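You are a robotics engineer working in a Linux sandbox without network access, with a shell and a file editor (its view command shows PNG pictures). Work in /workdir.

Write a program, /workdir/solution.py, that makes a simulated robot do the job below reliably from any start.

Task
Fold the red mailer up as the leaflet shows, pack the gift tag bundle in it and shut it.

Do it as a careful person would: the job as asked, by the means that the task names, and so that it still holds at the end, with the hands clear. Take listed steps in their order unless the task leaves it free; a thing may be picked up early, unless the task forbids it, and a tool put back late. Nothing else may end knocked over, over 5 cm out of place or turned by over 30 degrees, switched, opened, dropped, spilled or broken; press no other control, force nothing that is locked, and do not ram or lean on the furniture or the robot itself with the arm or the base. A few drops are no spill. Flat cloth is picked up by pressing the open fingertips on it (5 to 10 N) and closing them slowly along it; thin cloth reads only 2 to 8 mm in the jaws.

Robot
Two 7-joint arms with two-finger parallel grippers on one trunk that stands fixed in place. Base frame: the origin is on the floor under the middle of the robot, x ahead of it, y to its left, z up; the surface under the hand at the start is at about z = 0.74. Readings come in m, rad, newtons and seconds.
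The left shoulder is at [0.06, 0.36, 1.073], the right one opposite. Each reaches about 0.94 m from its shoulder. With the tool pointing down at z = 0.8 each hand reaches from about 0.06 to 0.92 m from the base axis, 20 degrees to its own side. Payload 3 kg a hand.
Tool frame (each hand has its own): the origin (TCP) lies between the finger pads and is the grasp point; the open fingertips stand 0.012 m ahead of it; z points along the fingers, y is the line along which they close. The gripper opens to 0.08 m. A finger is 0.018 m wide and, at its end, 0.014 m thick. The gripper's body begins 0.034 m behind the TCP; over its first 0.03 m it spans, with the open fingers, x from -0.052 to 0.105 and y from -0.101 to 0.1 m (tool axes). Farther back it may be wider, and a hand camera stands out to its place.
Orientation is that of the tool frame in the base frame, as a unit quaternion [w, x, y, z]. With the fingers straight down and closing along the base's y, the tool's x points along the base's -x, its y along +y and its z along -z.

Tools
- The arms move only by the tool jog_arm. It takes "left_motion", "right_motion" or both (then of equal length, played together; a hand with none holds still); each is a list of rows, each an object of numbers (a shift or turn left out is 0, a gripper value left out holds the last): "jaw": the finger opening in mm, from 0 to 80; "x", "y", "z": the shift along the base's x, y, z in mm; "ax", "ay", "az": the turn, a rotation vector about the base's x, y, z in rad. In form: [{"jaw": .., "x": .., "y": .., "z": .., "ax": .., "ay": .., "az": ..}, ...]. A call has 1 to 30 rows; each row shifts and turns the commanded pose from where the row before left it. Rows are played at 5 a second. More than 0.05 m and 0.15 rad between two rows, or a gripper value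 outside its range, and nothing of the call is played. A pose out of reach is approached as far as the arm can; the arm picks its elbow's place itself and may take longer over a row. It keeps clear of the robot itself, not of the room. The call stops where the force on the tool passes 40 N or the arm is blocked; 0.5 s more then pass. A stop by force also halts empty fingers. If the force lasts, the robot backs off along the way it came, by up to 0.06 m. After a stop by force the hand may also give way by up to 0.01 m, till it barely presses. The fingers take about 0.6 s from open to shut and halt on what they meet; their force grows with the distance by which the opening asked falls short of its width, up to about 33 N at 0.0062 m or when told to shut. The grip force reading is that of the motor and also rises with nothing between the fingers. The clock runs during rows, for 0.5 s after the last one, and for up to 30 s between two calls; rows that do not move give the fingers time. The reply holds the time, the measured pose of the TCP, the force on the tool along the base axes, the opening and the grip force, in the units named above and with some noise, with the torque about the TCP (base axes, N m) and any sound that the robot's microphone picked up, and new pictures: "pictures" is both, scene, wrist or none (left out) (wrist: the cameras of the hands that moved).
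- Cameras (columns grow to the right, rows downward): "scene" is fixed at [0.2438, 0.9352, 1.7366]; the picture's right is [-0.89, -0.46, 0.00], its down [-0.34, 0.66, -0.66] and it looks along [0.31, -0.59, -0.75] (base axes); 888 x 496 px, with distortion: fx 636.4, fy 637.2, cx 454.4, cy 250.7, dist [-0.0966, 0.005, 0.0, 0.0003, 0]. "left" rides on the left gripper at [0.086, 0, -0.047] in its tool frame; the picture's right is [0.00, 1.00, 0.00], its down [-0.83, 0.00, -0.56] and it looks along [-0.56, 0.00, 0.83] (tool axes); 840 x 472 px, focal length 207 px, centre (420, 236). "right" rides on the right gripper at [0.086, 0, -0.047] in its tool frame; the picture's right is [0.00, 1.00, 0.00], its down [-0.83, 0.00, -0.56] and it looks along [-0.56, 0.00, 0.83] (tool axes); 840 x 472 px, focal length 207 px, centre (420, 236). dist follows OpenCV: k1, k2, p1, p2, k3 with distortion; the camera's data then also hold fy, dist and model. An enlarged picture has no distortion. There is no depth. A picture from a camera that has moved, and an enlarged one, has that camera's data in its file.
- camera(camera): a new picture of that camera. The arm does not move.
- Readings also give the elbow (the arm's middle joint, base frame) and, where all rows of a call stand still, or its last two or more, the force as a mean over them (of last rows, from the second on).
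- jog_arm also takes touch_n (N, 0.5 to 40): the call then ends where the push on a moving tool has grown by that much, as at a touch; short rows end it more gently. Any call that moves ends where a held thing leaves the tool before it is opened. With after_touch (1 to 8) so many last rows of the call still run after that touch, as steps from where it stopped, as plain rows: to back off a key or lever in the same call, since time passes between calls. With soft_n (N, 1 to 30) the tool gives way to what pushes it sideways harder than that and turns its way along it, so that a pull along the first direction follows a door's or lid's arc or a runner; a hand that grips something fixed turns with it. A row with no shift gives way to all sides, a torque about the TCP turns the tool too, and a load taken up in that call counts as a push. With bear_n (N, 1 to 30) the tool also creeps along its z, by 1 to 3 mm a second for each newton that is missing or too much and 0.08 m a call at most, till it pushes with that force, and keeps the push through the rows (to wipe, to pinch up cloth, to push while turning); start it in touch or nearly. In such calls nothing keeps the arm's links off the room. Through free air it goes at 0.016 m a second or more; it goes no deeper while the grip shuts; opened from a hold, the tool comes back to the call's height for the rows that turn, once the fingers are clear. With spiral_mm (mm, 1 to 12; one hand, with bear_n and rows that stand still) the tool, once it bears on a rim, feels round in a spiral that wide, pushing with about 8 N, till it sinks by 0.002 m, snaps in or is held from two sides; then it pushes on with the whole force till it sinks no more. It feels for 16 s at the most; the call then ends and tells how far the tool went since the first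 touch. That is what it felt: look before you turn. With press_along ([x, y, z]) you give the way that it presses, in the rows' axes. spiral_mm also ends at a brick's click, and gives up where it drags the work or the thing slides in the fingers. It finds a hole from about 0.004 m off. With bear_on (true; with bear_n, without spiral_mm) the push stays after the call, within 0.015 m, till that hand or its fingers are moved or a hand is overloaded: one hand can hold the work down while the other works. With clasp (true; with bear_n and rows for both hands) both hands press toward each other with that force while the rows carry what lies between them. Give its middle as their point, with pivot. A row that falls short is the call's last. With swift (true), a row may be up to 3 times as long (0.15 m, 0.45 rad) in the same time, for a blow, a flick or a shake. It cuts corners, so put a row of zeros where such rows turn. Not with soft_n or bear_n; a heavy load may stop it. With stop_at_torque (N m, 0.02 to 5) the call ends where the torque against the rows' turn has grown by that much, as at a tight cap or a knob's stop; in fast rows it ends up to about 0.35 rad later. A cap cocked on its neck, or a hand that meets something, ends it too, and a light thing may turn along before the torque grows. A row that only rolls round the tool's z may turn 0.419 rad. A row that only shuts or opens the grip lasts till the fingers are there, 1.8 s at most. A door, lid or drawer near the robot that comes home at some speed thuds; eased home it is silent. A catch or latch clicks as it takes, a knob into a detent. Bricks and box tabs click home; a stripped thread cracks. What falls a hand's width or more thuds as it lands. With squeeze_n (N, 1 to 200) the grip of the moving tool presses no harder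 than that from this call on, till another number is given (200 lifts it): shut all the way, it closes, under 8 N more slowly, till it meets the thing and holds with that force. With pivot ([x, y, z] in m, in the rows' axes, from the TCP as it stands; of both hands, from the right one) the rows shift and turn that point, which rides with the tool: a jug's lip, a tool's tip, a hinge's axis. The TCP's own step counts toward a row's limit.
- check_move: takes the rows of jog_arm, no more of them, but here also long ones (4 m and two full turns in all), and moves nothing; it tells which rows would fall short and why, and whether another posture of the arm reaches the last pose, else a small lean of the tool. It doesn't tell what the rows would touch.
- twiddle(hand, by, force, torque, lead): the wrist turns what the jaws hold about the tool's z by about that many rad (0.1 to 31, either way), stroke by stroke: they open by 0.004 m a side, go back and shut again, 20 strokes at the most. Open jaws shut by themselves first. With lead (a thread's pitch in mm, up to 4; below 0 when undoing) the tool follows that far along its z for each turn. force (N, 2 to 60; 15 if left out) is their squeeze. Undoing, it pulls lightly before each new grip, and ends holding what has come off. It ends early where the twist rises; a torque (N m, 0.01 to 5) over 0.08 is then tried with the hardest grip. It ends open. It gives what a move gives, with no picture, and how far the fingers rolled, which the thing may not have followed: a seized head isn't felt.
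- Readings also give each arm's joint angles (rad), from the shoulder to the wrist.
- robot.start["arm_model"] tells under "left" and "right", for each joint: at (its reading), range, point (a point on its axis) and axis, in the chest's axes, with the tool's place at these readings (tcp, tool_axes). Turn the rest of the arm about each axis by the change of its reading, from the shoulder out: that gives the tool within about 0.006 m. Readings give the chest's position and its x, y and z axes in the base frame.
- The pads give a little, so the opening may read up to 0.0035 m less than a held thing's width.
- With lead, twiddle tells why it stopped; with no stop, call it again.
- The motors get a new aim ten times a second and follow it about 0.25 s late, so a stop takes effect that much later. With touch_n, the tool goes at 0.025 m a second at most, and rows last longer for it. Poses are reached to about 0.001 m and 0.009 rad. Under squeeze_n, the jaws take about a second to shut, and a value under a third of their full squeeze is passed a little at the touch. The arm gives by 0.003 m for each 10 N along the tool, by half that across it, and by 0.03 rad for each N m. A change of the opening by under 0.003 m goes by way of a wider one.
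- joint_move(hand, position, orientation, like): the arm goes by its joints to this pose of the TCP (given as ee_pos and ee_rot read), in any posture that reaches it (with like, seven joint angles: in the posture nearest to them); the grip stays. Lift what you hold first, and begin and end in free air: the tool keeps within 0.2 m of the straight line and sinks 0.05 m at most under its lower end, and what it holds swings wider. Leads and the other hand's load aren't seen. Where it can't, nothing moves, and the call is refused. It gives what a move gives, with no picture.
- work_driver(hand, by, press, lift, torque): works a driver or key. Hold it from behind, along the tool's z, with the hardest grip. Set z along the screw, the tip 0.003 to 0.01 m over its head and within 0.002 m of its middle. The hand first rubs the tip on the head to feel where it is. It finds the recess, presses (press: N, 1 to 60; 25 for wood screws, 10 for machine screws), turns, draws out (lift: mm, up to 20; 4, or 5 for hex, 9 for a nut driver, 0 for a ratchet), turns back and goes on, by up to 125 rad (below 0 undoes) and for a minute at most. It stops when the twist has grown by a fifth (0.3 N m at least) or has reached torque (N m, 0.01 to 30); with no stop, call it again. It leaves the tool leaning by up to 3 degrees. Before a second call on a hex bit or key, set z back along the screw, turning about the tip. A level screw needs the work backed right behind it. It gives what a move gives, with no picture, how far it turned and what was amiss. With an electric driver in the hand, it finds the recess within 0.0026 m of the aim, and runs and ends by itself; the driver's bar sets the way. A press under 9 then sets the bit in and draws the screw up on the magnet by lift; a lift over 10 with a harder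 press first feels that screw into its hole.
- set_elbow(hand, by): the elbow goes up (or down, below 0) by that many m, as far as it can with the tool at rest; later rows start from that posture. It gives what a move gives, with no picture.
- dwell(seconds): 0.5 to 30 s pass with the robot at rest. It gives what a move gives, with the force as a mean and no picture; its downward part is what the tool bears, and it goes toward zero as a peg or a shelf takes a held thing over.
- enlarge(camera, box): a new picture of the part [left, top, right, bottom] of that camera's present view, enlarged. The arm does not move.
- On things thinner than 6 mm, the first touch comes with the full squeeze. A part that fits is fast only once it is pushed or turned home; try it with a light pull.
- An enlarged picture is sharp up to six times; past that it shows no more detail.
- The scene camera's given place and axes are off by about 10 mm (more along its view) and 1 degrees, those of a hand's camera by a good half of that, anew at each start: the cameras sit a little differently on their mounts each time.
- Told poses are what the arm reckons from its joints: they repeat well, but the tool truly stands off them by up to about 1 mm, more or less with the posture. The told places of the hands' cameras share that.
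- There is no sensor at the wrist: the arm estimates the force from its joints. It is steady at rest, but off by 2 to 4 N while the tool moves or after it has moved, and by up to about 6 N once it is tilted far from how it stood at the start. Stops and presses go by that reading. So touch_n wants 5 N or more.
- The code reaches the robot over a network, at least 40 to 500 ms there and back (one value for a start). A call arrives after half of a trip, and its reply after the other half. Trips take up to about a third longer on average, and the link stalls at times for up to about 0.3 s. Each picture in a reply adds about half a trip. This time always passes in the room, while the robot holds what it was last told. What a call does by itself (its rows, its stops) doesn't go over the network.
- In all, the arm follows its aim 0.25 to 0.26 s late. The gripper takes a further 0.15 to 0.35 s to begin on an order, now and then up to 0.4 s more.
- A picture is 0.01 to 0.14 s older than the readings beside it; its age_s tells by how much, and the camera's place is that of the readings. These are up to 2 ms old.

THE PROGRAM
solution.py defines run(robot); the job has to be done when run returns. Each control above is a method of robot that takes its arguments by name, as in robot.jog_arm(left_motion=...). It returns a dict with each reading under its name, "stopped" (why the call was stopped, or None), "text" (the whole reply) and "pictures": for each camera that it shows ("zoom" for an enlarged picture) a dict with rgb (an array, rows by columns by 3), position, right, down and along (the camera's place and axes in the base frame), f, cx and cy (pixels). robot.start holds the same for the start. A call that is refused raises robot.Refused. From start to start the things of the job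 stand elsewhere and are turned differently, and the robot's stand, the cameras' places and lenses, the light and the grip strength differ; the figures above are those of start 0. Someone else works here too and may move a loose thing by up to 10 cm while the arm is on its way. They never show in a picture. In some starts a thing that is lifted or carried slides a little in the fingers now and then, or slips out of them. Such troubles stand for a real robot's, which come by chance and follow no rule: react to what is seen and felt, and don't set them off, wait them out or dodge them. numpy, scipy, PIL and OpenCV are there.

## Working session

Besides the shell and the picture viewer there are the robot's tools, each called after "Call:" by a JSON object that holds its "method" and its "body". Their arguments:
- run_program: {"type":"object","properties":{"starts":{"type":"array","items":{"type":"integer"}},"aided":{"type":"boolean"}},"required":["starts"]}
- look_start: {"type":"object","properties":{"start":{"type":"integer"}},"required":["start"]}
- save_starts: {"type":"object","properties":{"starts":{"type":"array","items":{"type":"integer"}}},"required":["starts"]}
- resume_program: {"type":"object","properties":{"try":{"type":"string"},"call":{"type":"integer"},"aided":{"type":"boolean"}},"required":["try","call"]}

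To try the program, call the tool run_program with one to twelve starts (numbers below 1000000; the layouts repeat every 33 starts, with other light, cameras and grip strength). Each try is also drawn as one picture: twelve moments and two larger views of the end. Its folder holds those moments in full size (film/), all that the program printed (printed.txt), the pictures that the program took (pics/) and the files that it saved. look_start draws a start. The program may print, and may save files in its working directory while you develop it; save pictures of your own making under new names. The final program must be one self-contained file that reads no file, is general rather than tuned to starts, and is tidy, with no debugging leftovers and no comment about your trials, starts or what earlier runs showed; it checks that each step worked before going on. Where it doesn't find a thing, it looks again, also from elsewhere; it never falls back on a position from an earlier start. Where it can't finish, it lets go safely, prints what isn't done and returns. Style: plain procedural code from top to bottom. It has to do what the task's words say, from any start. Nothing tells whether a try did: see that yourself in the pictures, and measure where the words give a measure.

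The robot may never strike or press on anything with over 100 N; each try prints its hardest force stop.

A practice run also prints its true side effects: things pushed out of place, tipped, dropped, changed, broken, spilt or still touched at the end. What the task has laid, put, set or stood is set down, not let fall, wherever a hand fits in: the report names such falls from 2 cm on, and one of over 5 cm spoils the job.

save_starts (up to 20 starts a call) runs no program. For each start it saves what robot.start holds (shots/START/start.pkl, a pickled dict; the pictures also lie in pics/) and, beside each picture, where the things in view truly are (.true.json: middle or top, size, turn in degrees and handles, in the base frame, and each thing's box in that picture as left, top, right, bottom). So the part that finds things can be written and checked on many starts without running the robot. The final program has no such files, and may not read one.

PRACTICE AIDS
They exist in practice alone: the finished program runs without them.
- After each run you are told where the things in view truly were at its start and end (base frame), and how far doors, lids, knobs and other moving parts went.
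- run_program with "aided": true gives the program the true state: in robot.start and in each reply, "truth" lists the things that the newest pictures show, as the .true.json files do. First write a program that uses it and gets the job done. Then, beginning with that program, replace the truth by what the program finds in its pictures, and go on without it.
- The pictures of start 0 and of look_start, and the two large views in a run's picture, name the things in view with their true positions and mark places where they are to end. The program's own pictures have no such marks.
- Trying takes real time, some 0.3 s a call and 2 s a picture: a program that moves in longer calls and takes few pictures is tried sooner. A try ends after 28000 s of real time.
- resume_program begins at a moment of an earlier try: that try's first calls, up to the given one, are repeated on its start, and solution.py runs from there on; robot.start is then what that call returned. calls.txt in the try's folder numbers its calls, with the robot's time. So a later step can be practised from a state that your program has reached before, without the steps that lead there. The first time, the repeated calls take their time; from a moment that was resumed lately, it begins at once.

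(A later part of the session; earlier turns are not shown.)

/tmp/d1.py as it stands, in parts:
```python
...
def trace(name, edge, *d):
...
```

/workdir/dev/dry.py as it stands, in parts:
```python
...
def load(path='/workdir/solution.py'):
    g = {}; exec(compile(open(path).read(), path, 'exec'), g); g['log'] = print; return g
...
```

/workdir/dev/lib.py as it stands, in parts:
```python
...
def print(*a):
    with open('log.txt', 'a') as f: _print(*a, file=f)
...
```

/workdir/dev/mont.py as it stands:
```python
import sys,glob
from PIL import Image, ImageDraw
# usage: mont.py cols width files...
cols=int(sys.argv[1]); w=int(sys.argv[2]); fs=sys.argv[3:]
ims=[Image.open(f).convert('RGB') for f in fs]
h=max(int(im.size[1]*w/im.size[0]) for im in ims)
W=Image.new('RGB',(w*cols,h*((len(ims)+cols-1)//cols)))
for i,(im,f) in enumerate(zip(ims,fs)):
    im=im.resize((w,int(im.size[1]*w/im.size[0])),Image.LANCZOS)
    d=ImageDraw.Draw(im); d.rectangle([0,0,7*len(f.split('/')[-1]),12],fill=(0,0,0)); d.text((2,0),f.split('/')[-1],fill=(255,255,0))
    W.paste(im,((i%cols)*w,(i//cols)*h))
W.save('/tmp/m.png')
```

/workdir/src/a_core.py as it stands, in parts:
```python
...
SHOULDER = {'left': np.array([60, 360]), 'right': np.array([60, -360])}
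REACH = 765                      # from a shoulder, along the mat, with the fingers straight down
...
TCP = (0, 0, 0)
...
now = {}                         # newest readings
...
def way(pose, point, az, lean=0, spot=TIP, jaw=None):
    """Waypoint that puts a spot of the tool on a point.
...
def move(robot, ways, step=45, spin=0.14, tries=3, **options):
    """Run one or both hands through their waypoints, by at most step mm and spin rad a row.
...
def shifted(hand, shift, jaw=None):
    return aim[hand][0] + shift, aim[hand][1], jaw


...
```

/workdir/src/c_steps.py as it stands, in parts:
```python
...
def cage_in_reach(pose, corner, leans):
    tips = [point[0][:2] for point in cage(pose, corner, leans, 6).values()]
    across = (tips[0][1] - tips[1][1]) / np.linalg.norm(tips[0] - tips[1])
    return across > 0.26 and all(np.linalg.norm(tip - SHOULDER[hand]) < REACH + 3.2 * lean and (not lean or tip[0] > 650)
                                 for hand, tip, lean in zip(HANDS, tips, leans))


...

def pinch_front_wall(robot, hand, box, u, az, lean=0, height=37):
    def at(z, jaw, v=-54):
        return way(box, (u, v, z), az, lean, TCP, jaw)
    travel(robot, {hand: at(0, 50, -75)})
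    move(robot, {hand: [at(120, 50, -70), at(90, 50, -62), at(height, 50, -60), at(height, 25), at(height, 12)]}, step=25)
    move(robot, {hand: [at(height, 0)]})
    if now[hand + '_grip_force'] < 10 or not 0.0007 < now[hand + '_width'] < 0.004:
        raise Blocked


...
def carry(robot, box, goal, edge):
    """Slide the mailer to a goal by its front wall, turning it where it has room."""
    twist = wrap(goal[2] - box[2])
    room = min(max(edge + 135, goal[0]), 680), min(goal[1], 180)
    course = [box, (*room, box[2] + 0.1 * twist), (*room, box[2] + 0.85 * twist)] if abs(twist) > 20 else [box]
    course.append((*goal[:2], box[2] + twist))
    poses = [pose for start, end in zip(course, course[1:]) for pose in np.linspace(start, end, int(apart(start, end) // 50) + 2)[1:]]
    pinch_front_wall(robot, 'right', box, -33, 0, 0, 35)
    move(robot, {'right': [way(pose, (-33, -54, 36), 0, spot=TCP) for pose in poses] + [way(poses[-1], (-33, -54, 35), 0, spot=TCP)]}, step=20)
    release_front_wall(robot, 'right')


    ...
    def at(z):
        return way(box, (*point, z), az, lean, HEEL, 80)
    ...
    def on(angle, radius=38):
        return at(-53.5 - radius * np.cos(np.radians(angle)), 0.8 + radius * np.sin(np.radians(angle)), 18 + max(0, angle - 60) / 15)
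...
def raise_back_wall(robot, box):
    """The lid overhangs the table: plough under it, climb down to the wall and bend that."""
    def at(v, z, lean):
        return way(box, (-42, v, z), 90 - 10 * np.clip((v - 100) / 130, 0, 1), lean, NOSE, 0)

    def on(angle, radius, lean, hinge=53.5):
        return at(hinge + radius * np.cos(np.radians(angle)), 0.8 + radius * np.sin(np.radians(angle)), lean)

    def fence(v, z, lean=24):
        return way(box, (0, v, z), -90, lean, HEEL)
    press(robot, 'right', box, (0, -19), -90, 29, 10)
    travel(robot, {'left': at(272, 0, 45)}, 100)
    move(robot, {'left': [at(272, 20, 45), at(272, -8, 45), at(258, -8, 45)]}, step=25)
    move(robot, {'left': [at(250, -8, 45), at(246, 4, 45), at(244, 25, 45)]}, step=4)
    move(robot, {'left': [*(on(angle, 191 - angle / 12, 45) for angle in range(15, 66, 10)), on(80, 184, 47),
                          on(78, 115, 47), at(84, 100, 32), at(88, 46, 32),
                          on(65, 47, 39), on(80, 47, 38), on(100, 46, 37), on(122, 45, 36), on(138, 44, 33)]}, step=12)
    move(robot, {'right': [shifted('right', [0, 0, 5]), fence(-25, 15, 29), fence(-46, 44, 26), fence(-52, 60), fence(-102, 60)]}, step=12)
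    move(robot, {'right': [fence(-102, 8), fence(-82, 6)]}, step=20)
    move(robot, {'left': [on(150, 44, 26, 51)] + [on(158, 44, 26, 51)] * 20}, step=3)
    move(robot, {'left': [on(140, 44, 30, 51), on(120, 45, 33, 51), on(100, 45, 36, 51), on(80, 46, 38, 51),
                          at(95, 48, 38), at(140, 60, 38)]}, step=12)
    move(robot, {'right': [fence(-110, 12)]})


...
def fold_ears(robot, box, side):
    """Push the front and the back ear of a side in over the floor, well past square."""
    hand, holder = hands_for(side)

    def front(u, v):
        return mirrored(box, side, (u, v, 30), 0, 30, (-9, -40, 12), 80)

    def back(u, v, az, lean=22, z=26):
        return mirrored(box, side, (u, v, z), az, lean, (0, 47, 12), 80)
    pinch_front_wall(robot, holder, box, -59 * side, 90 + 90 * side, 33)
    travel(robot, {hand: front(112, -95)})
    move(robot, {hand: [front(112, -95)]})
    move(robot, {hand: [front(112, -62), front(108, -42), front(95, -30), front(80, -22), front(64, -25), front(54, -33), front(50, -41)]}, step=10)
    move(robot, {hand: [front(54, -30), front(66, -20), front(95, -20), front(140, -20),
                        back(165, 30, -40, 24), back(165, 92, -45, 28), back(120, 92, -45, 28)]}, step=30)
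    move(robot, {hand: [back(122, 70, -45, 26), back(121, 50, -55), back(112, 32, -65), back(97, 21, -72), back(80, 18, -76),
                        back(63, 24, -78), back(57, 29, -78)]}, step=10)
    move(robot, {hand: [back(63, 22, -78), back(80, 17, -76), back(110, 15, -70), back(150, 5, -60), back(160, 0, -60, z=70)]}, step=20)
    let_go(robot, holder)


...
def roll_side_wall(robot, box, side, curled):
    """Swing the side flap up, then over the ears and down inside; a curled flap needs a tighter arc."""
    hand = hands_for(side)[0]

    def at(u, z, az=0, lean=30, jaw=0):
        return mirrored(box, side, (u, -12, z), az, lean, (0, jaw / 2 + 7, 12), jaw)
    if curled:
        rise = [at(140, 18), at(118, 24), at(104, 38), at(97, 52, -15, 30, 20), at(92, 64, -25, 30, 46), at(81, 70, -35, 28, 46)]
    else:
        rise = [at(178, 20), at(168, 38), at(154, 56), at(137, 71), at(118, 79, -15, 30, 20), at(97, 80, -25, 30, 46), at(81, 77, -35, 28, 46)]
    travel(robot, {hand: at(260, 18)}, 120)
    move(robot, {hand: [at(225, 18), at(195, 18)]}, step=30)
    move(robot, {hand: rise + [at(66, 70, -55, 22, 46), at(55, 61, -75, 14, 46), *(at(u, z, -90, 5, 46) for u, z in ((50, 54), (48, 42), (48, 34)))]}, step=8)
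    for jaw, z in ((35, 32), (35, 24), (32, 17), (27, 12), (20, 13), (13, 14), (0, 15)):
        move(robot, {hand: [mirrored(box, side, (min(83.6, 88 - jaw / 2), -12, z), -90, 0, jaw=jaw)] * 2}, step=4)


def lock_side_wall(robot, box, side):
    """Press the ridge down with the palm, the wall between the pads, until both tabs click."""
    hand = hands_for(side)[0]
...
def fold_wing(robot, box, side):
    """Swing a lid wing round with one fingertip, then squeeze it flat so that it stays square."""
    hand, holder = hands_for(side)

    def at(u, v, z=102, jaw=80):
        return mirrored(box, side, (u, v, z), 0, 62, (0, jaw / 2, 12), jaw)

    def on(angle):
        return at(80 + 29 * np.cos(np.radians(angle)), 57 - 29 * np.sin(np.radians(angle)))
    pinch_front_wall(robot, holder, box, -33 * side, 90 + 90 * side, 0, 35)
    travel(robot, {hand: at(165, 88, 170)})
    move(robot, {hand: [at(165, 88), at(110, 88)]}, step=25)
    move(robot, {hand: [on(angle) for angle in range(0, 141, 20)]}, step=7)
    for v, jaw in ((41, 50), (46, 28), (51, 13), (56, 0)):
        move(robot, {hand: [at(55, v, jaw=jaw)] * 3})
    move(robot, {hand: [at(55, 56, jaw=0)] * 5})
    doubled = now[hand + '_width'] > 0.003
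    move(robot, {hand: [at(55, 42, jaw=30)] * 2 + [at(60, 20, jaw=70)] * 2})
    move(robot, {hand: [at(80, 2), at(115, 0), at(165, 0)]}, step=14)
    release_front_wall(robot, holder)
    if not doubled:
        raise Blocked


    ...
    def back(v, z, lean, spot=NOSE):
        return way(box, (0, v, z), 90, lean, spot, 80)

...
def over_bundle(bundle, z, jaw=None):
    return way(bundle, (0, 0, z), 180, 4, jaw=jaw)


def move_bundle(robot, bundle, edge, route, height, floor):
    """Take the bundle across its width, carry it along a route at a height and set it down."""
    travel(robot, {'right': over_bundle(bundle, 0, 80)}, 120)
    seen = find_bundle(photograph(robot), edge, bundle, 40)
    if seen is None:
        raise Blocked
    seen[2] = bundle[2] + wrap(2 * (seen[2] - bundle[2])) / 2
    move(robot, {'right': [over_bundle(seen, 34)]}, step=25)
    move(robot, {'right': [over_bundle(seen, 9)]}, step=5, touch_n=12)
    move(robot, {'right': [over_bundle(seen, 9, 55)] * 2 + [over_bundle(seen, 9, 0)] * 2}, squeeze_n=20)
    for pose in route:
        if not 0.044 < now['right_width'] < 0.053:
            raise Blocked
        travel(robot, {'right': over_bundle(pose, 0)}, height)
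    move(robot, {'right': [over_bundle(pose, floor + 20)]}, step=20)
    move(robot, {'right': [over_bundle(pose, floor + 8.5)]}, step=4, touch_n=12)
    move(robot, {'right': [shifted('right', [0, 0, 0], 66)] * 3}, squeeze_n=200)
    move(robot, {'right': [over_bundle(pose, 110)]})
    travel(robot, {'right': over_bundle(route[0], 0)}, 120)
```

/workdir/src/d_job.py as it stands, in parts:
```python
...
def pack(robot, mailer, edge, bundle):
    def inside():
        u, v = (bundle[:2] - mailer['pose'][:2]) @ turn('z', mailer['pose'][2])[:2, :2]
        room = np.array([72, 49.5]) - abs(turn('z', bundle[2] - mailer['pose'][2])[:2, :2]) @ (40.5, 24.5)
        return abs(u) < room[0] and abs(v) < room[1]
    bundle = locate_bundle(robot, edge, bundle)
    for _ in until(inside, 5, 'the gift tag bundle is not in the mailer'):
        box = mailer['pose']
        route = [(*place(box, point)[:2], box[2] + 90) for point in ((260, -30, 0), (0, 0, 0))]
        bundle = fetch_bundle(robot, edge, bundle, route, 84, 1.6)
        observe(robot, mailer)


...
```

```bash
cd /workdir && g() { sed -E 's/ (lfe|rfe|lbe|rbe|liwa|riwa|lowa|rowa|lwat|rwat)=[-0-9]*//g' | cut -c1-190; }; sed -n 1,32p runs/058_start18/log.txt | g; echo; awk '/shut_lid/{f=1} f' runs/058_start4/log.txt | g | head -44; grep -B4 -m1 'rock_mailer' runs/058_start5/log.txt | cut -c1-200
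```

```text
* survey edge 498.4 mount [-0.2 -2.3 -8.5 0.4 0.1 0.2] #9 t=14 [671.2 179.1 -34.1] sh0.99 err[-0.9 -0.8 0.1]  | 
* bundle #11 [853.2 -63.8 -33.7] true [847 -64 751 -34]
  draw_bundle_in:8 #13 t=21 R[288.3 -96.9 38.0] f[-1 1 1] w0.0 |  [-1 -1 1] y0 t0
  draw_bundle_in:9 #14 t=23 R[288.0 -97.0 26.2] f[-0 2 6] w0.0 |  [-1 -1 1] y0 t0
  draw_bundle_in:10 #15 t=28 R[215.6 -198.9 26.4] f[1 2 6] w0.0 |  [-1 -1 1] y0 t0
* bundle #20 [733.2 -106.9 -46.3] true [730 -108 751 -47]
* bundle #22 [734.0 -109.0 -45.0] true [730 -108 751 -47]
  move_bundle:7 #23 t=40 R[214.0 -201.9 33.9] f[-0 3 -0] |  [-1 -1 1] y0 t0
  move_bundle:8 #24 t=41 R[213.8 -203.0 8.9] f[0 1 1] |  [-1 -1 1] y0 t0
  move_bundle:9 #25 t=44 R[213.5 -203.0 8.9] f[0 1 -0] w48.8 |  [-1 -1 1] y0 t0
  move_bundle:14 #28 t=50 R[144.9 -413.5 20.0] f[-1 4 -1] w48.8 |  [-1 -1 1] y0 t0
  move_bundle:15 #29 t=52 R[144.5 -413.5 8.9] f[-1 2 2] w48.8 |  [-1 -1 1] y0 t0
* STOPPED stopped in row 3 (right hand): the force on the tool changed by as much as was asked; the  [-0.19 0.19 -0.10 2.10 0.02 0.85 -1.09] [0.18 0.51 0.03 2.36 -0.13 0.21 0.33]
  back_out:6 #30 t=53 R[144.6 -413.5 8.9] f[-1 2 2] w48.8 |  [-1 -1 1] y0 t0
  back_out:7 #31 t=55 R[144.5 -413.6 8.9] f[-1 1 2] w48.8 |  [-1 -1 1] y0 t0
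  back_out:6 #32 t=57 R[144.5 -413.6 8.9] f[-1 2 1] |  [-1 -1 1] y0 t0
  back_out:7 #33 t=59 R[141.0 -415.8 58.9] f[-0 2 -3] |  [-1 -1 1] y0 t0
* BLOCKED move_bundle
* bundle #37 None true [555 -245 751 -1]
* bundle #39 [558.0 -246.0 0.0] true [555 -245 751 -1]
* seen #42 t=76 [671.3 179.7 -34.2] sh0.99 err[-0.7 -1.3 0.2]  | 
  slide_blank:10 #44 t=80 L[-160.0 79.6 7.2] f[1 -1 0] w0.0 R[160.4 -69.2 10.8] f[-1 0 -1] w0.0 |  [-1 -1 1] y0 t0
  slide_blank:11 #45 t=82 L[-159.5 79.4 0.1] f[0 0 3] w0.0 R[160.3 -69.5 3.7] f[-1 0 3] w0.0 |  [-1 -1 1] y0 t0
  slide_blank:17 #46 t=83 L[-159.6 79.5 2.2] f[1 1 0] w0.0 R[160.1 -69.7 4.3] f[-1 0 1] w0.0 |  [-1 -1 1] y0 t0
  slide_blank:17 #47 t=84 L[-157.2 76.9 0.5] f[0 1 0] w0.0 R[157.3 -66.5 5.6] f[-0 1 0] w0.0 |  [-1 -1 1] y0 t0
  slide_blank:17 #48 t=85 L[-152.9 72.7 0.6] f[-0 0 -0] w0.0 R[153.5 -62.9 4.2] f[-1 2 0] w0.0 |  [-1 -1 1] y0 t0
  slide_blank:17 #49 t=85 L[-149.7 68.9 0.8] f[0 1 0] w0.0 R[150.5 -59.0 4.9] f[2 2 0] w0.0 |  [-1 -0 1] y0 t0
  slide_blank:17 #50 t=87 L[-144.4 63.2 0.7] f[-0 -0 1] w0.0 R[146.0 -85.1 3.6] f[0 3 -1] w0.0 |  [1 -9 1] y-2 t0
  slide_blank:17 #51 t=89 L[-138.6 57.3 0.9] f[-2 1 1] w0.0 R[142.0 -109.6 5.5] f[1 3 -2] w0.0 | [2 -23 1] y-6 t0
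  slide_blank:17 #52 t=90 L[-132.3 50.8 1.0] f[-1 1 -1] w0.0 R[136.8 -133.8 4.0] f[1 2 -1] w0.0 |  [2 -39 1] y-10 t0
  slide_blank:17 #53 t=92 L[-125.4 43.3 1.0] f[-2 2 0] w0.0 R[131.1 -158.2 4.3] f[1 0 -0] w0.0 |  [4 -56 1] y-14 t0
  slide_blank:17 #54 t=94 L[-117.4 35.3 1.2] f[-2 2 -0] w0.0 R[125.1 -182.1 4.2] f[1 3 -2] w0.0 |  [4 -72 1] y-18 t0

  shut_lid:14 #322 t=730 L[-0.5 82.2 81.7] f[-0 2 -0] R[0.0 -62.8 35.2] f[-0 -2 -0] | bwa=84 fwa=92 l=-1 llwi=98 rlwi=98 [1 -2 1] y0 t0
  shut_lid:16 #323 t=733 L[-0.4 33.0 71.0] f[-1 2 3] R[-0.1 -62.9 35.4] f[0 -2 -1] | bwa=90 fwa=92 l=48 llwi=98 rlwi=98 [1 -3 1] y0 t0
  shut_lid:17 #324 t=734 L[-1.0 32.4 70.3] f[2 1 2] R[-0.2 -142.8 74.0] f[-2 -1 0] | bwa=90 fwa=92 l=48 llwi=98 rlwi=98 [1 -3 1] y0 t0
  shut_lid:18 #325 t=736 L[-0.6 25.6 56.9] f[-3 4 10] R[-0.2 -142.3 74.6] f[-2 -1 1] | bwa=90 fwa=92 l=89 llwi=98 rlwi=98 [1 -3 1] y0 t0
  shut_lid:19 #326 t=738 L[-0.5 25.5 57.0] f[-3 2 11] R[-0.9 -85.3 53.0] f[-2 -0 3] | bwa=90 fwa=92 l=89 llwi=98 rlwi=98 tf=8 [1 -4 1] y0 t0
  shut_lid:20 #327 t=740 L[-1.2 45.4 55.7] f[1 1 0] R[-0.6 -85.4 52.8] f[-1 -1 2] | bwa=90 fwa=92 l=89 llwi=98 rlwi=98 tf=8 [1 -3 1] y0 t0
  shut_lid:21 #328 t=741 L[-1.6 47.1 53.7] f[1 2 11] R[-0.7 -85.3 52.9] f[-1 0 2] | bwa=90 fwa=92 l=89 llwi=98 rlwi=98 tf=8 [1 -3 1] y0 t0
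  shut_lid:22 #329 t=747 L[-1.6 49.8 53.2] f[0 7 9] R[-0.1 -55.7 73.3] f[-1 -4 -0] | bwa=92 fwa=92 l=60 llwi=98 rlwi=98 tf=104 [1 -1 1] y0 t0
  shut_lid:24 #330 t=749 L[-1.6 49.6 53.2] f[0 6 10] R[0.2 -53.4 60.6] f[-0 -4 1] | bwa=92 fwa=92 l=67 llwi=98 rlwi=98 tf=115 [1 -1 1] y0 t0
  shut_lid:25 #331 t=751 L[-1.1 48.7 53.2] f[-1 9 17] R[-0.0 -53.9 60.7] f[0 -2 -1] | bwa=92 fwa=92 l=66 llwi=98 rlwi=98 tf=115 [1 -2 1] y0 t0
  shut_lid:26 #332 t=753 L[-1.0 48.4 53.0] f[-0 8 17] R[-0.3 -72.7 59.2] f[-0 -0 -1] | bwa=92 fwa=92 l=68 llwi=98 rlwi=98 tf=104 [1 -2 1] y0 t0
  shut_lid:27 #333 t=756 L[-0.6 99.7 105.4] f[0 2 1] R[0.4 -73.3 99.8] f[-1 -2 -0] | bwa=92 fwa=92 l=68 llwi=98 rlwi=98 tf=104 [0 -4 1] y-1 t0
  press_lid:4 #335 t=760 L[-1.8 99.0 106.3] f[0 1 0] R[0.7 -32.8 69.3] f[-8 -5 26] | bwa=91 fwa=91 l=80 llwi=98 rlwi=98 tf=101 [0 -4 1] y-1 t0
  press_lid:5 #336 t=761 L[-1.0 99.0 106.1] f[-0 1 1] R[2.0 -31.9 69.8] f[2 -1 4] | bwa=90 fwa=91 l=80 llwi=98 rlwi=98 tf=98 [0 -5 1] y-1 t0
* STOPPED stopped in row 4 (right hand): the force on the tool passed its limit at 42 N (the reading [0.12 0.35 0.27 2.28 0.93 0.49 -1.99] [0.47 0.53 0.11 2.08 0.63 0.43 -1.60]
  back_out:6 #337 t=763 L[-1.1 99.1 106.1] f[0 1 1] R[1.9 -32.0 69.9] f[2 -1 4] | bwa=90 fwa=91 l=80 llwi=98 rlwi=98 tf=98 [0 -5 1] y-1 t0
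  back_out:7 #338 t=764 L[-1.2 124.2 149.1] f[-0 2 0] R[1.7 -32.1 69.9] f[2 -1 4] | bwa=90 fwa=91 l=80 llwi=98 rlwi=98 tf=98 [0 -5 1] y-1 t0
  back_out:6 #339 t=766 L[-1.2 124.1 149.3] f[-1 2 -0] R[1.7 -31.9 69.9] f[-1 -2 3] | bwa=90 fwa=91 l=80 llwi=98 rlwi=98 tf=98 [0 -5 1] y-1 t0
  back_out:7 #340 t=768 L[-0.9 124.2 149.2] f[-1 1 0] R[1.1 -49.7 115.5] f[-1 -0 -1] | fwa=91 l=80 llwi=98 rlwi=98 tf=98 [0 -5 1] y-1 t0
* BLOCKED shut_lid
* seen #348 t=784 [559.9 14.0 0.1] sh0.89 err[1.1 -1.0 0.9] back=91 lid=79 flap=85 | fwa=91 l=80 rlwi=98 tf=98
  shut_lid:14 #350 t=791 L[-1.1 81.9 81.9] f[-0 2 -0] R[-0.1 -61.9 35.0] f[-1 -3 -1] | bwa=90 fwa=91 l=80 llwi=98 rlwi=98 tf=98 [1 -1 1] y1 t0
  shut_lid:16 #351 t=794 L[-0.7 32.4 70.0] f[1 1 -0] R[-0.0 -62.2 35.3] f[-1 -1 -1] | bwa=90 fwa=91 l=80 llwi=98 rlwi=98 tf=98 [1 -1 1] y1 t0
  shut_lid:17 #352 t=796 L[-0.9 32.6 70.2] f[1 1 0] R[-0.2 -142.6 75.2] f[-2 -1 0] | bwa=90 fwa=91 l=80 llwi=98 rlwi=98 tf=98 [1 -1 1] y1 t0
  shut_lid:18 #353 t=798 L[-0.3 26.3 59.6] f[-3 4 14] R[-0.2 -142.8 75.2] f[-2 -1 1] | bwa=90 fwa=91 l=80 llwi=98 rlwi=98 tf=98 [2 -1 1] y1 t0
  shut_lid:19 #354 t=799 L[-0.2 26.2 59.6] f[-3 3 14] R[0.0 -85.3 52.2] f[-2 -1 1] | bwa=90 fwa=91 l=80 llwi=98 rlwi=98 tf=98 [2 -1 1] y1 t0
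  shut_lid:20 #355 t=801 L[-1.1 45.4 57.1] f[1 1 3] R[0.0 -85.2 52.2] f[-2 -1 0] | bwa=90 fwa=91 l=80 llwi=98 rlwi=98 tf=98 [2 -1 1] y1 t0
  shut_lid:21 #356 t=802 L[-1.2 46.0 56.7] f[2 0 16] R[-0.1 -85.3 52.4] f[-2 -1 0] | bwa=90 fwa=91 l=80 llwi=98 rlwi=98 tf=98 [2 -1 1] y1 t0
  shut_lid:22 #357 t=808 L[-1.3 47.8 56.7] f[-1 4 16] R[0.1 -55.3 73.9] f[1 -4 0] | bwa=90 fwa=91 l=75 llwi=98 rlwi=98 tf=101 [1 -1 3] y1 t2
  shut_lid:24 #358 t=811 L[-1.1 48.9 56.3] f[-2 7 17] R[0.4 -56.7 61.9] f[-1 -9 3] | bwa=88 fwa=91 l=82 llwi=98 rlwi=98 tf=96 [2 -1 2] y1 t1
  shut_lid:25 #359 t=812 L[-0.9 48.4 54.6] f[0 8 22] R[0.0 -56.2 61.4] f[-0 -8 1] | bwa=87 fwa=91 l=83 llwi=98 rlwi=98 tf=95 [2 -1 2] y1 t1
  shut_lid:26 #360 t=815 L[-0.9 47.1 54.6] f[0 5 22] R[-0.3 -73.3 58.1] f[-1 0 1] | bwa=88 fwa=91 l=84 llwi=98 rlwi=98 tf=94 [2 -1 1] y1 t0
  shut_lid:27 #361 t=818 L[-0.7 98.0 106.5] f[-0 2 0] R[-0.2 -73.2 99.6] f[-1 -0 0] | bwa=88 fwa=91 l=84 llwi=98 rlwi=98 tf=95 [1 -2 1] y-0 t0
  press_lid:4 #363 t=821 L[-0.8 98.0 106.4] f[1 1 0] R[0.3 -32.7 58.0] f[-1 -2 0] | bwa=88 fwa=91 l=90 llwi=98 rlwi=98 tf=89 [1 -1 1] y-0 t0
  press_lid:5 #364 t=826 L[-0.7 98.0 106.4] f[0 1 -0] R[-0.3 -32.9 61.7] f[-1 -2 -2] | bwa=88 fwa=91 l=94 llwi=98 rlwi=98 tf=85 [1 -1 1] y-0 t0
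* seen #373 t=844 [559.6 13.9 -0.1] sh0.87 err[1.4 -0.8 0.1] back=89 lid=92 flap=75 | fwa=91 l=94 rlwi=98 tf=85
  fold_ears:17 #165 t=401 L[-201.9 22.6 70.3] f[1 -1 -1] R[53.2 -54.1 26.8] f[-1 0 1] w1.9 | bwa=77 fwa=90 lbe=77 lfe=85 rbe=77 rfe=85 [1 -1 1] y-0 t0
* seen #172 t=417 [635.1 17.7 -91.0] sh0.73 err[0.7 -0.1 0.0] front=91 back=79 lid=-6 flap=0 fe+=72 be+=79 fe-=70 be-=77 | l=-5 rbe=77 rfe=85 rlwi=33 tf=-1
  pinch_front_wall:4 #174 t=423 R[53.3 -54.7 26.9] f[1 0 -0] | bwa=77 fwa=90 l=-5 lbe=77 lfe=85 rbe=77 rfe=85 rlwi=33 [1 -0 1] y0 t0
  pinch_front_wall:5 #175 t=424 R[53.3 -54.6 26.9] f[1 1 -0] w1.9 | bwa=77 fwa=90 l=-5 lbe=77 lfe=85 rbe=77 rfe=85 rlwi=33 [1 -1 1] y0 t0
  rock_mailer:8 #176 t=430 R[51.9 -53.3 37.1] f[-4 -1 13] w1.9 | bwa=75 fwa=90 l=-5 lbe=77 lfe=84 lowa=8 lwat=1 rbe=76 rfe=85 riwa=1 rlwi=33 rowa=20 rwat=1 [-10 -0 30] y0 t20
```

```bash
cd /workdir && ls runs/058_start4/pics | tail -12; grep -c camera runs/058_start4/calls.txt; grep camera runs/058_start4/calls.txt | tail -8; cd runs/058_start4/pics; F=$(ls *right*.png | tail -8); python /workdir/dev/mont.py 2 700 $F
```

```text
355_right.json
355_right.png
367_right.json
367_right.png
395_right.json
395_right.png
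397_right.json
397_right.png
421_right.json
421_right.png
423_right.json
423_right.png
34
303 683.1 s camera
305 685.1 s camera
307 687.7 s camera
319 720.3 s camera
345 776.9 s camera
347 779.7 s camera
370 836.2 s camera
372 839.4 s camera
```

View /tmp/m.png

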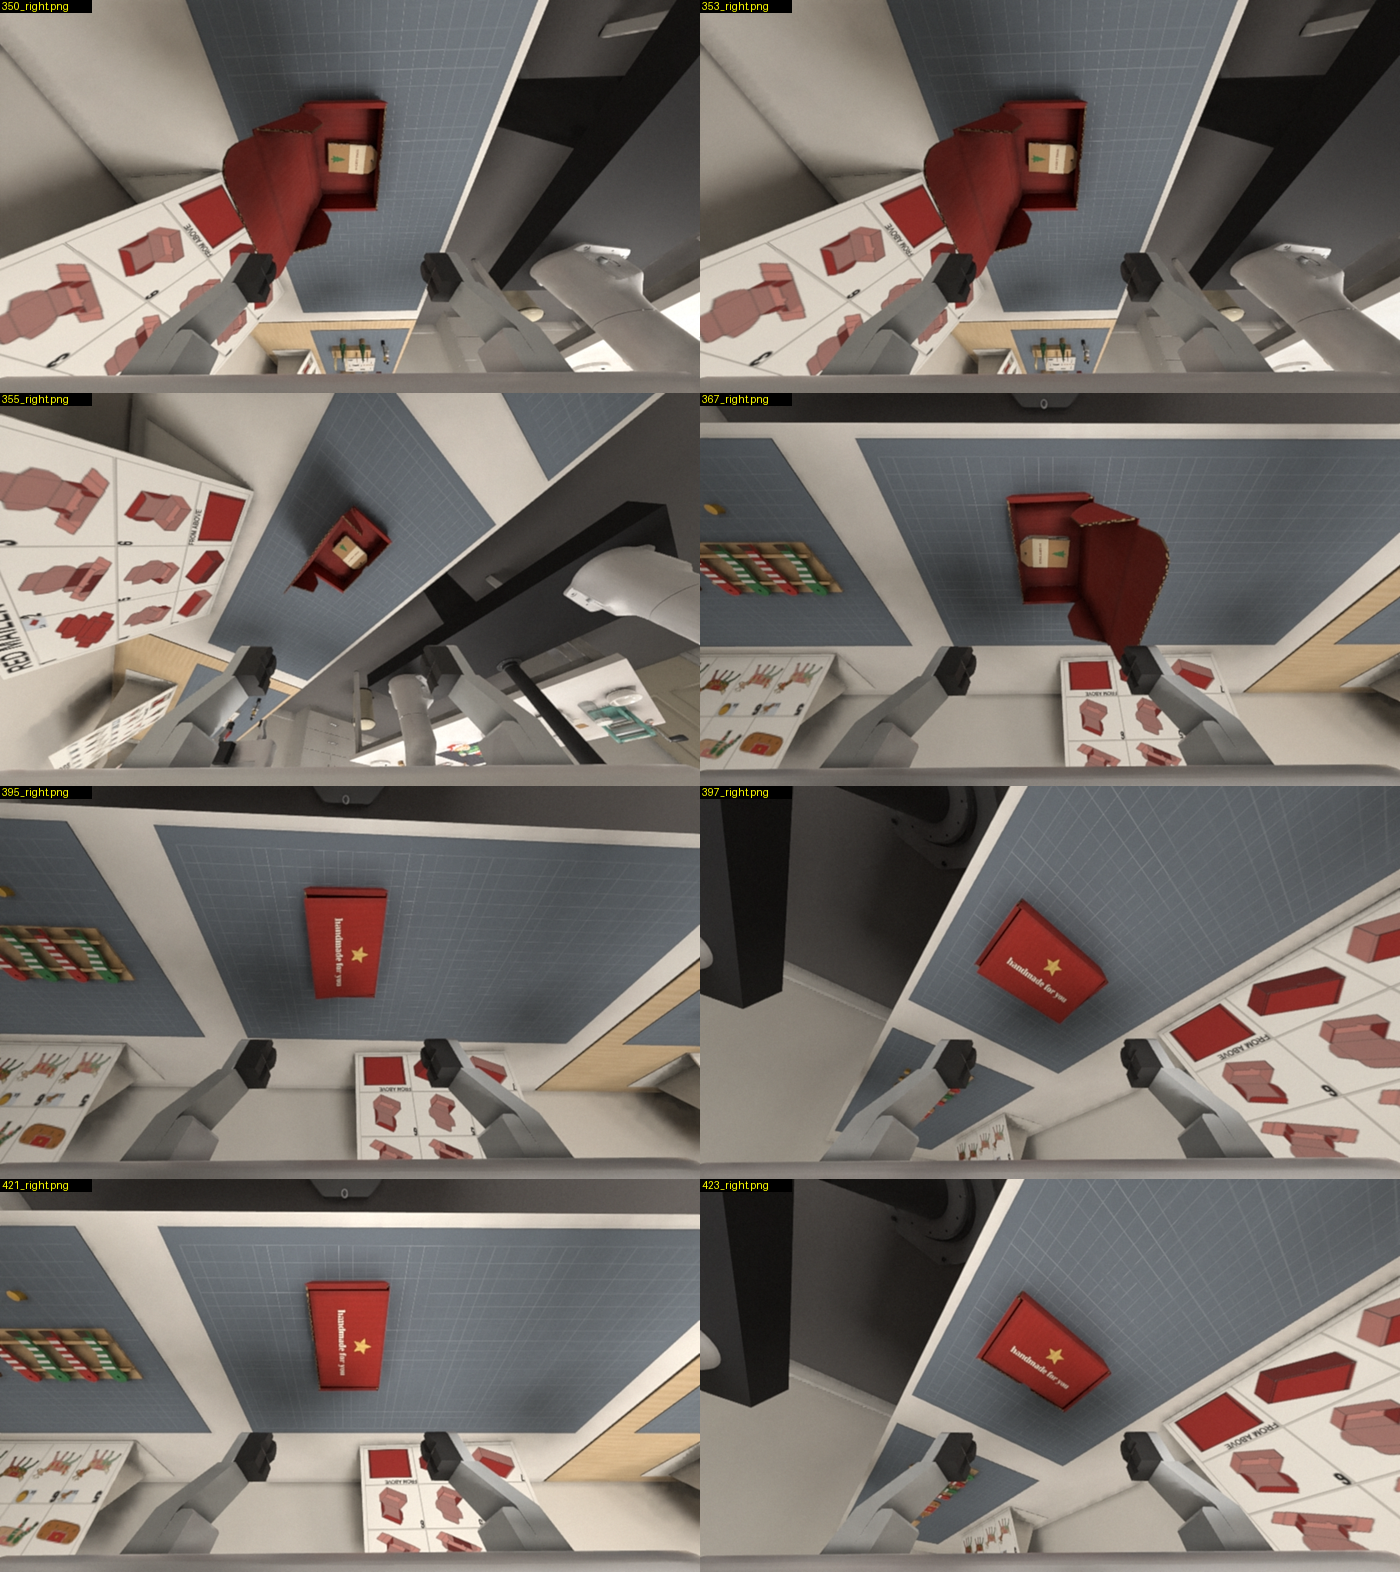

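```bash
cd /workdir && python - <<'E'
p='src/c_steps.py'; s=open(p).read()
def rep(a,b,n=1):
    global s
    assert s.count(a)==n,(a,s.count(a)); s=s.replace(a,b)
rep("""all(np.linalg.norm(tip - SHOULDER[hand]) < REACH + 3.2 * lean and""","""all(345 < np.linalg.norm(tip - SHOULDER[hand]) < REACH + 3.2 * lean and""")
rep("def pinch_front_wall(robot, hand, box, u, az, lean=0, height=37):\n","def pinch_front_wall(robot, hand, box, u, az, lean=0):\n    height = 37 if lean else 44          # upright fingers stay above a packed bundle\n\n")
rep("pinch_front_wall(robot, 'right', box, -33, 0, 0, 35)","pinch_front_wall(robot, 'right', box, -33, 0)")
rep("[way(pose, (-33, -54, 36), 0, spot=TCP) for pose in poses] + [way(poses[-1], (-33, -54, 35), 0, spot=TCP)]","[way(pose, (-33, -54, 45), 0, spot=TCP) for pose in poses] + [way(poses[-1], (-33, -54, 44), 0, spot=TCP)]")
rep("pinch_front_wall(robot, holder, box, -33 * side, 90 + 90 * side, 0, 35)","pinch_front_wall(robot, holder, box, -33 * side, 90 + 90 * side)")
rep("""for angle in range(15, 66, 10)), on(80, 184, 47),
                          on(78, 115, 47), at(84, 100, 32),""","""for angle in range(15, 76, 10)), on(90, 184, 47),
                          on(88, 115, 47), at(78, 100, 32),""")
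rep("def back(u, v, az, lean=22, z=26):","def back(u, v, az, lean=25, z=26):")
rep("""back(165, 30, -40, 24), back(165, 92, -45, 28), back(120, 92, -45, 28)]}, step=30)""","""back(165, 30, -40), back(165, 92, -45, 30), back(120, 92, -45, 30)]}, step=30)""")
rep("""[back(122, 70, -45, 26), back(121, 50, -55), back(112, 32, -65), back(97, 21, -72), back(80, 18, -76),
                        back(63, 24, -78), back(57, 29, -78)]""","""[back(122, 70, -45, 28), back(121, 50, -58), back(112, 30, -76), back(97, 20, -80), back(80, 18, -80, 24),
                        back(63, 24, -78, 22), back(57, 29, -78, 22)]""")
rep("[back(63, 22, -78), back(80, 17, -76), back(110, 15, -70), back(150, 5, -60), back(160, 0, -60, z=70)]","[back(63, 22, -78, 22), back(80, 17, -78, 23), back(110, 13, -78, 23), back(150, 0, -60, 23), back(160, 0, -60, 23, 70)]")
rep("""-90, 0, jaw=jaw)] * 2}, step=4)

""","""-90, 0, jaw=jaw)] * 2}, step=4)
    if now[hand + '_width'] < 0.0045:
        raise Blocked

""")
rep("""    for v, jaw in ((41, 50), (46, 28), (51, 13), (56, 0)):
        move(robot, {hand: [at(55, v, jaw=jaw)] * 3})
    move(robot, {hand: [at(55, 56, jaw=0)] * 5})
    doubled = now[hand + '_width'] > 0.003
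    move(robot, {hand: [at(55, 42, jaw=30)] * 2 + [at(60, 20, jaw=70)] * 2})
""","""    for jaw, v in ((58, 44), (36, 48), (18, 53), (0, 60)):
        move(robot, {hand: [shifted(hand, 0, jaw)] * 3})
        move(robot, {hand: [at(55, v, jaw=jaw)]})
    move(robot, {hand: [at(55, 60, jaw=0)] * 5})
    doubled = 0.003 < now[hand + '_width'] < 0.009
    move(robot, {hand: [at(55, 44, jaw=30)] * 2 + [at(60, 20, jaw=70)] * 2})
""")
rep("over_bundle(pose, floor + 8.5)","over_bundle(pose, floor + 9)")
open(p,'w').write(s)
p='src/d_job.py'; s=open(p).read()
rep("((260, -30, 0), (0, 0, 0))","((260, -30, 0), (0, 3, 0))")
open(p,'w').write(s)
E
python - <<'E'
import pickle,numpy as np
L=pickle.load(open('/workdir/dev/layouts.pkl','rb')); print(type(L), list(L.items())[:3] if isinstance(L,dict) else L[:3])
E
cat > /tmp/d2.py <<'E'
import sys; sys.path.insert(0,'/tmp'); from d1 import *
for x in (585,600,615):
  for y,yaw in ((15,-90),(-10,-84),(40,-96),(-10,-96),(40,-84)):
    for s in (1,-1):
        trace('fold_ears',347,(x,y,yaw),s)
g=dry2.load()
for e in (347,397,447,497,547):
    trace('raise_back_wall',e,g['station']('back',e))
    trace('fold_wing',e,g['station']('sides',e),1); trace('fold_wing',e,g['station']('sides',e),-1)
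E
python /tmp/d2.py
```

```text
<class 'dict'> [(0, {'box': array([652.8163972 , 205.7044689 ,  -3.59535946]), 'bundle': array([577.,  -8., 751., 180.]), 'edge': None}), (1, {'box': array([579.37185235, 160.8867993 , -93.73062853]), 'bundle': array([ 718., -128.,  751.,  -59.]), 'edge': None}), (2, {'box': array([529.25822948, 228.57476354,  25.05194539]), 'bundle': array([ 725.,   16.,  751., -122.]), 'edge': None})]
fold_ears 347 ((585, 15, -90), 1) True j6min -0.06 r call 8 arms=40(wrist/wrist) table=25(l cam/table) joint=0.45(r j4) reach=0()
fold_ears 347 ((585, 15, -90), -1) True j6min -0.12 l call 8 arms=50(body/block) table=25(r cam/table) joint=0.41(l j4) reach=0()
fold_ears 347 ((585, -10, -84), 1) True j6min -0.07 r call 8 arms=40(wrist/wrist) table=25(l cam/table) joint=0.47(r j4) reach=0()
fold_ears 347 ((585, -10, -84), -1) True j6min -0.1 l call 8 arms=50(body/block) table=25(r cam/table) joint=0.39(l j4) reach=0()
fold_ears 347 ((585, 40, -96), 1) True j6min -0.07 r call 9 arms=50(block/body) table=25(l cam/table) joint=0.44(r j4) reach=0()
fold_ears 347 ((585, 40, -96), -1) True j6min -0.1 l call 8 arms=50(body/block) table=25(r cam/table) joint=0.45(l j4) reach=0()
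fold_ears 347 ((585, -10, -96), 1) True j6min -0.15 r call 8 arms=45(wrist/wrist) table=25(l cam/table) joint=0.38(r j4) reach=0()
fold_ears 347 ((585, -10, -96), -1) True j6min -0.05 l call 8 arms=50(body/block) table=25(r cam/table) joint=0.48(l j4) reach=0()
fold_ears 347 ((585, 40, -84), 1) True j6min -0.01 r call 8 arms=38(wrist/wrist) table=25(l cam/table) joint=0.52(r j4) reach=0()
fold_ears 347 ((585, 40, -84), -1) True j6min -1.26 l call 12 arms=3(wrist/wrist) table=25(r cam/table) joint=-0.68(l j6) reach=0()
fold_ears 347 ((600, 15, -90), 1) True j6min -0.03 r call 8 arms=44(wrist/wrist) table=25(l cam/table) joint=0.49(r j4) reach=0()
fold_ears 347 ((600, 15, -90), -1) True j6min -0.07 l call 8 arms=50(body/block) table=25(r cam/table) joint=0.45(l j4) reach=0()
fold_ears 347 ((600, -10, -84), 1) True j6min -0.03 r call 8 arms=44(wrist/wrist) table=17(r f-/leaflet) joint=0.51(r j4) reach=0()
fold_ears 347 ((600, -10, -84), -1) True j6min -0.06 l call 8 arms=50(body/block) table=25(r cam/table) joint=0.43(l j4) reach=0()
fold_ears 347 ((600, 40, -96), 1) True j6min -0.03 r call 9 arms=50(block/body) table=25(l cam/table) joint=0.48(r j4) reach=0()
fold_ears 347 ((600, 40, -96), -1) True j6min -0.06 l call 8 arms=50(body/block) table=17(l f+/leaflet) joint=0.49(l j4) reach=0()
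fold_ears 347 ((600, -10, -96), 1) True j6min -0.08 r call 8 arms=49(wrist/wrist) table=25(l cam/table) joint=0.42(r j4) reach=0()
fold_ears 347 ((600, -10, -96), -1) True j6min -0.02 l call 8 arms=50(body/block) table=17(l f+/leaflet) joint=0.52(l j4) reach=0()
fold_ears 347 ((600, 40, -84), 1) True j6min 0.02 r call 8 arms=42(wrist/wrist) table=17(r f-/leaflet) joint=0.57(r j4) reach=0()
fold_ears 347 ((600, 40, -84), -1) True j6min -0.14 l call 8 arms=50(body/block) table=25(r cam/table) joint=0.39(l j4) reach=0()
fold_ears 347 ((615, 15, -90), 1) True j6min 0.01 r call 8 arms=48(wrist/wrist) table=23(r f-/leaflet) joint=0.53(r j4) reach=0()
fold_ears 347 ((615, 15, -90), -1) True j6min -0.03 l call 8 arms=50(body/block) table=23(l f+/leaflet) joint=0.49(l j4) reach=0()
fold_ears 347 ((615, -10, -84), 1) True j6min 0.0 r call 8 arms=49(wrist/wrist) table=4(r f-/leaflet) joint=0.56(r j4) reach=0()
fold_ears 347 ((615, -10, -84), -1) True j6min -0.02 l call 8 arms=50(body/block) table=25(r cam/table) joint=0.46(l j4) reach=0()
fold_ears 347 ((615, 40, -96), 1) True j6min 0.0 r call 9 arms=50(block/body) table=25(l cam/table) joint=0.52(r j4) reach=0()
fold_ears 347 ((615, 40, -96), -1) True j6min -0.02 l call 8 arms=50(body/block) table=4(l f+/leaflet) joint=0.54(l j4) reach=0()
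fold_ears 347 ((615, -10, -96), 1) True j6min -0.04 r call 8 arms=50(block/body) table=25(l cam/table) joint=0.46(r j4) reach=0()
fold_ears 347 ((615, -10, -96), -1) True j6min 0.01 l call 8 arms=50(body/block) table=4(l f+/leaflet) joint=0.55(l j4) reach=0()
fold_ears 347 ((615, 40, -84), 1) True j6min 0.04 r call 8 arms=46(wrist/wrist) table=4(r f-/leaflet) joint=0.61(r j4) reach=0()
fold_ears 347 ((615, 40, -84), -1) True j6min -0.08 l call 8 arms=50(body/block) table=25(r cam/table) joint=0.43(l j4) reach=0()
raise_back_wall 347 ((447, np.float64(295.0), 24),) True j6min 0.45 r call 3 arms=15(block/block) table=1(r cam/table) joint=0.02(l j4) reach=0()
fold_wing 347 ((np.int64(599), 15, -90), 1) True j6min 0.48 l call 2 arms=55(block/f+) table=27(r body/leaflet) joint=0.72(l j4) reach=0()
fold_wing 347 ((np.int64(599), 15, -90), -1) True j6min 0.51 r call 2 arms=55(f-/block) table=27(l body/leaflet) joint=0.81(l j4) reach=0()
raise_back_wall 397 ((497, np.float64(224.5), 24),) True j6min -0.04 l call 11 arms=15(block/block) table=1(r cam/table) joint=0.15(l j4) reach=0()
fold_wing 397 ((np.int64(640), 15, -90), 1) True j6min 0.55 l call 2 arms=55(block/f+) table=34(r body/leaflet) joint=0.72(r j2) reach=0()
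fold_wing 397 ((np.int64(640), 15, -90), -1) True j6min 0.58 r call 2 arms=55(f-/block) table=34(l body/leaflet) joint=0.74(l j2) reach=0()
raise_back_wall 447 ((547, np.float64(149.5), 24),) True j6min 0.13 l call 11 arms=15(block/block) table=1(r cam/table) joint=0.24(l j4) reach=0()
fold_wing 447 ((np.int64(640), 15, -90), 1) True j6min 0.55 l call 2 arms=55(block/f+) table=41(r cam/table) joint=0.72(r j2) reach=0()
fold_wing 447 ((np.int64(640), 15, -90), -1) True j6min 0.58 r call 2 arms=55(f-/block) table=41(l cam/table) joint=0.74(l j2) reach=0()
raise_back_wall 497 ((597, np.float64(114.45), 24),) True j6min 0.11 l call 11 arms=15(block/block) table=1(r cam/table) joint=0.38(l j4) reach=0()
fold_wing 497 ((np.int64(640), 15, -90), 1) True j6min 0.55 l call 2 arms=55(block/f+) table=41(r cam/table) joint=0.72(r j2) reach=0()
fold_wing 497 ((np.int64(640), 15, -90), -1) True j6min 0.58 r call 2 arms=55(f-/block) table=41(l cam/table) joint=0.74(l j2) reach=0()
raise_back_wall 547 ((647, np.float64(81.94999999999999), 24),) True j6min 0.15 l call 8 arms=15(block/block) table=1(r cam/table) joint=0.5(l j4) reach=0()
fold_wing 547 ((np.int64(677), 15, -90), 1) True j6min 0.61 l call 2 arms=55(block/f+) table=41(r cam/table) joint=0.59(r j2) reach=0()
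fold_wing 547 ((np.int64(677), 15, -90), -1) True j6min 0.64 r call 2 arms=55(f-/block) table=41(l cam/table) joint=0.61(l j2) reach=0()
```

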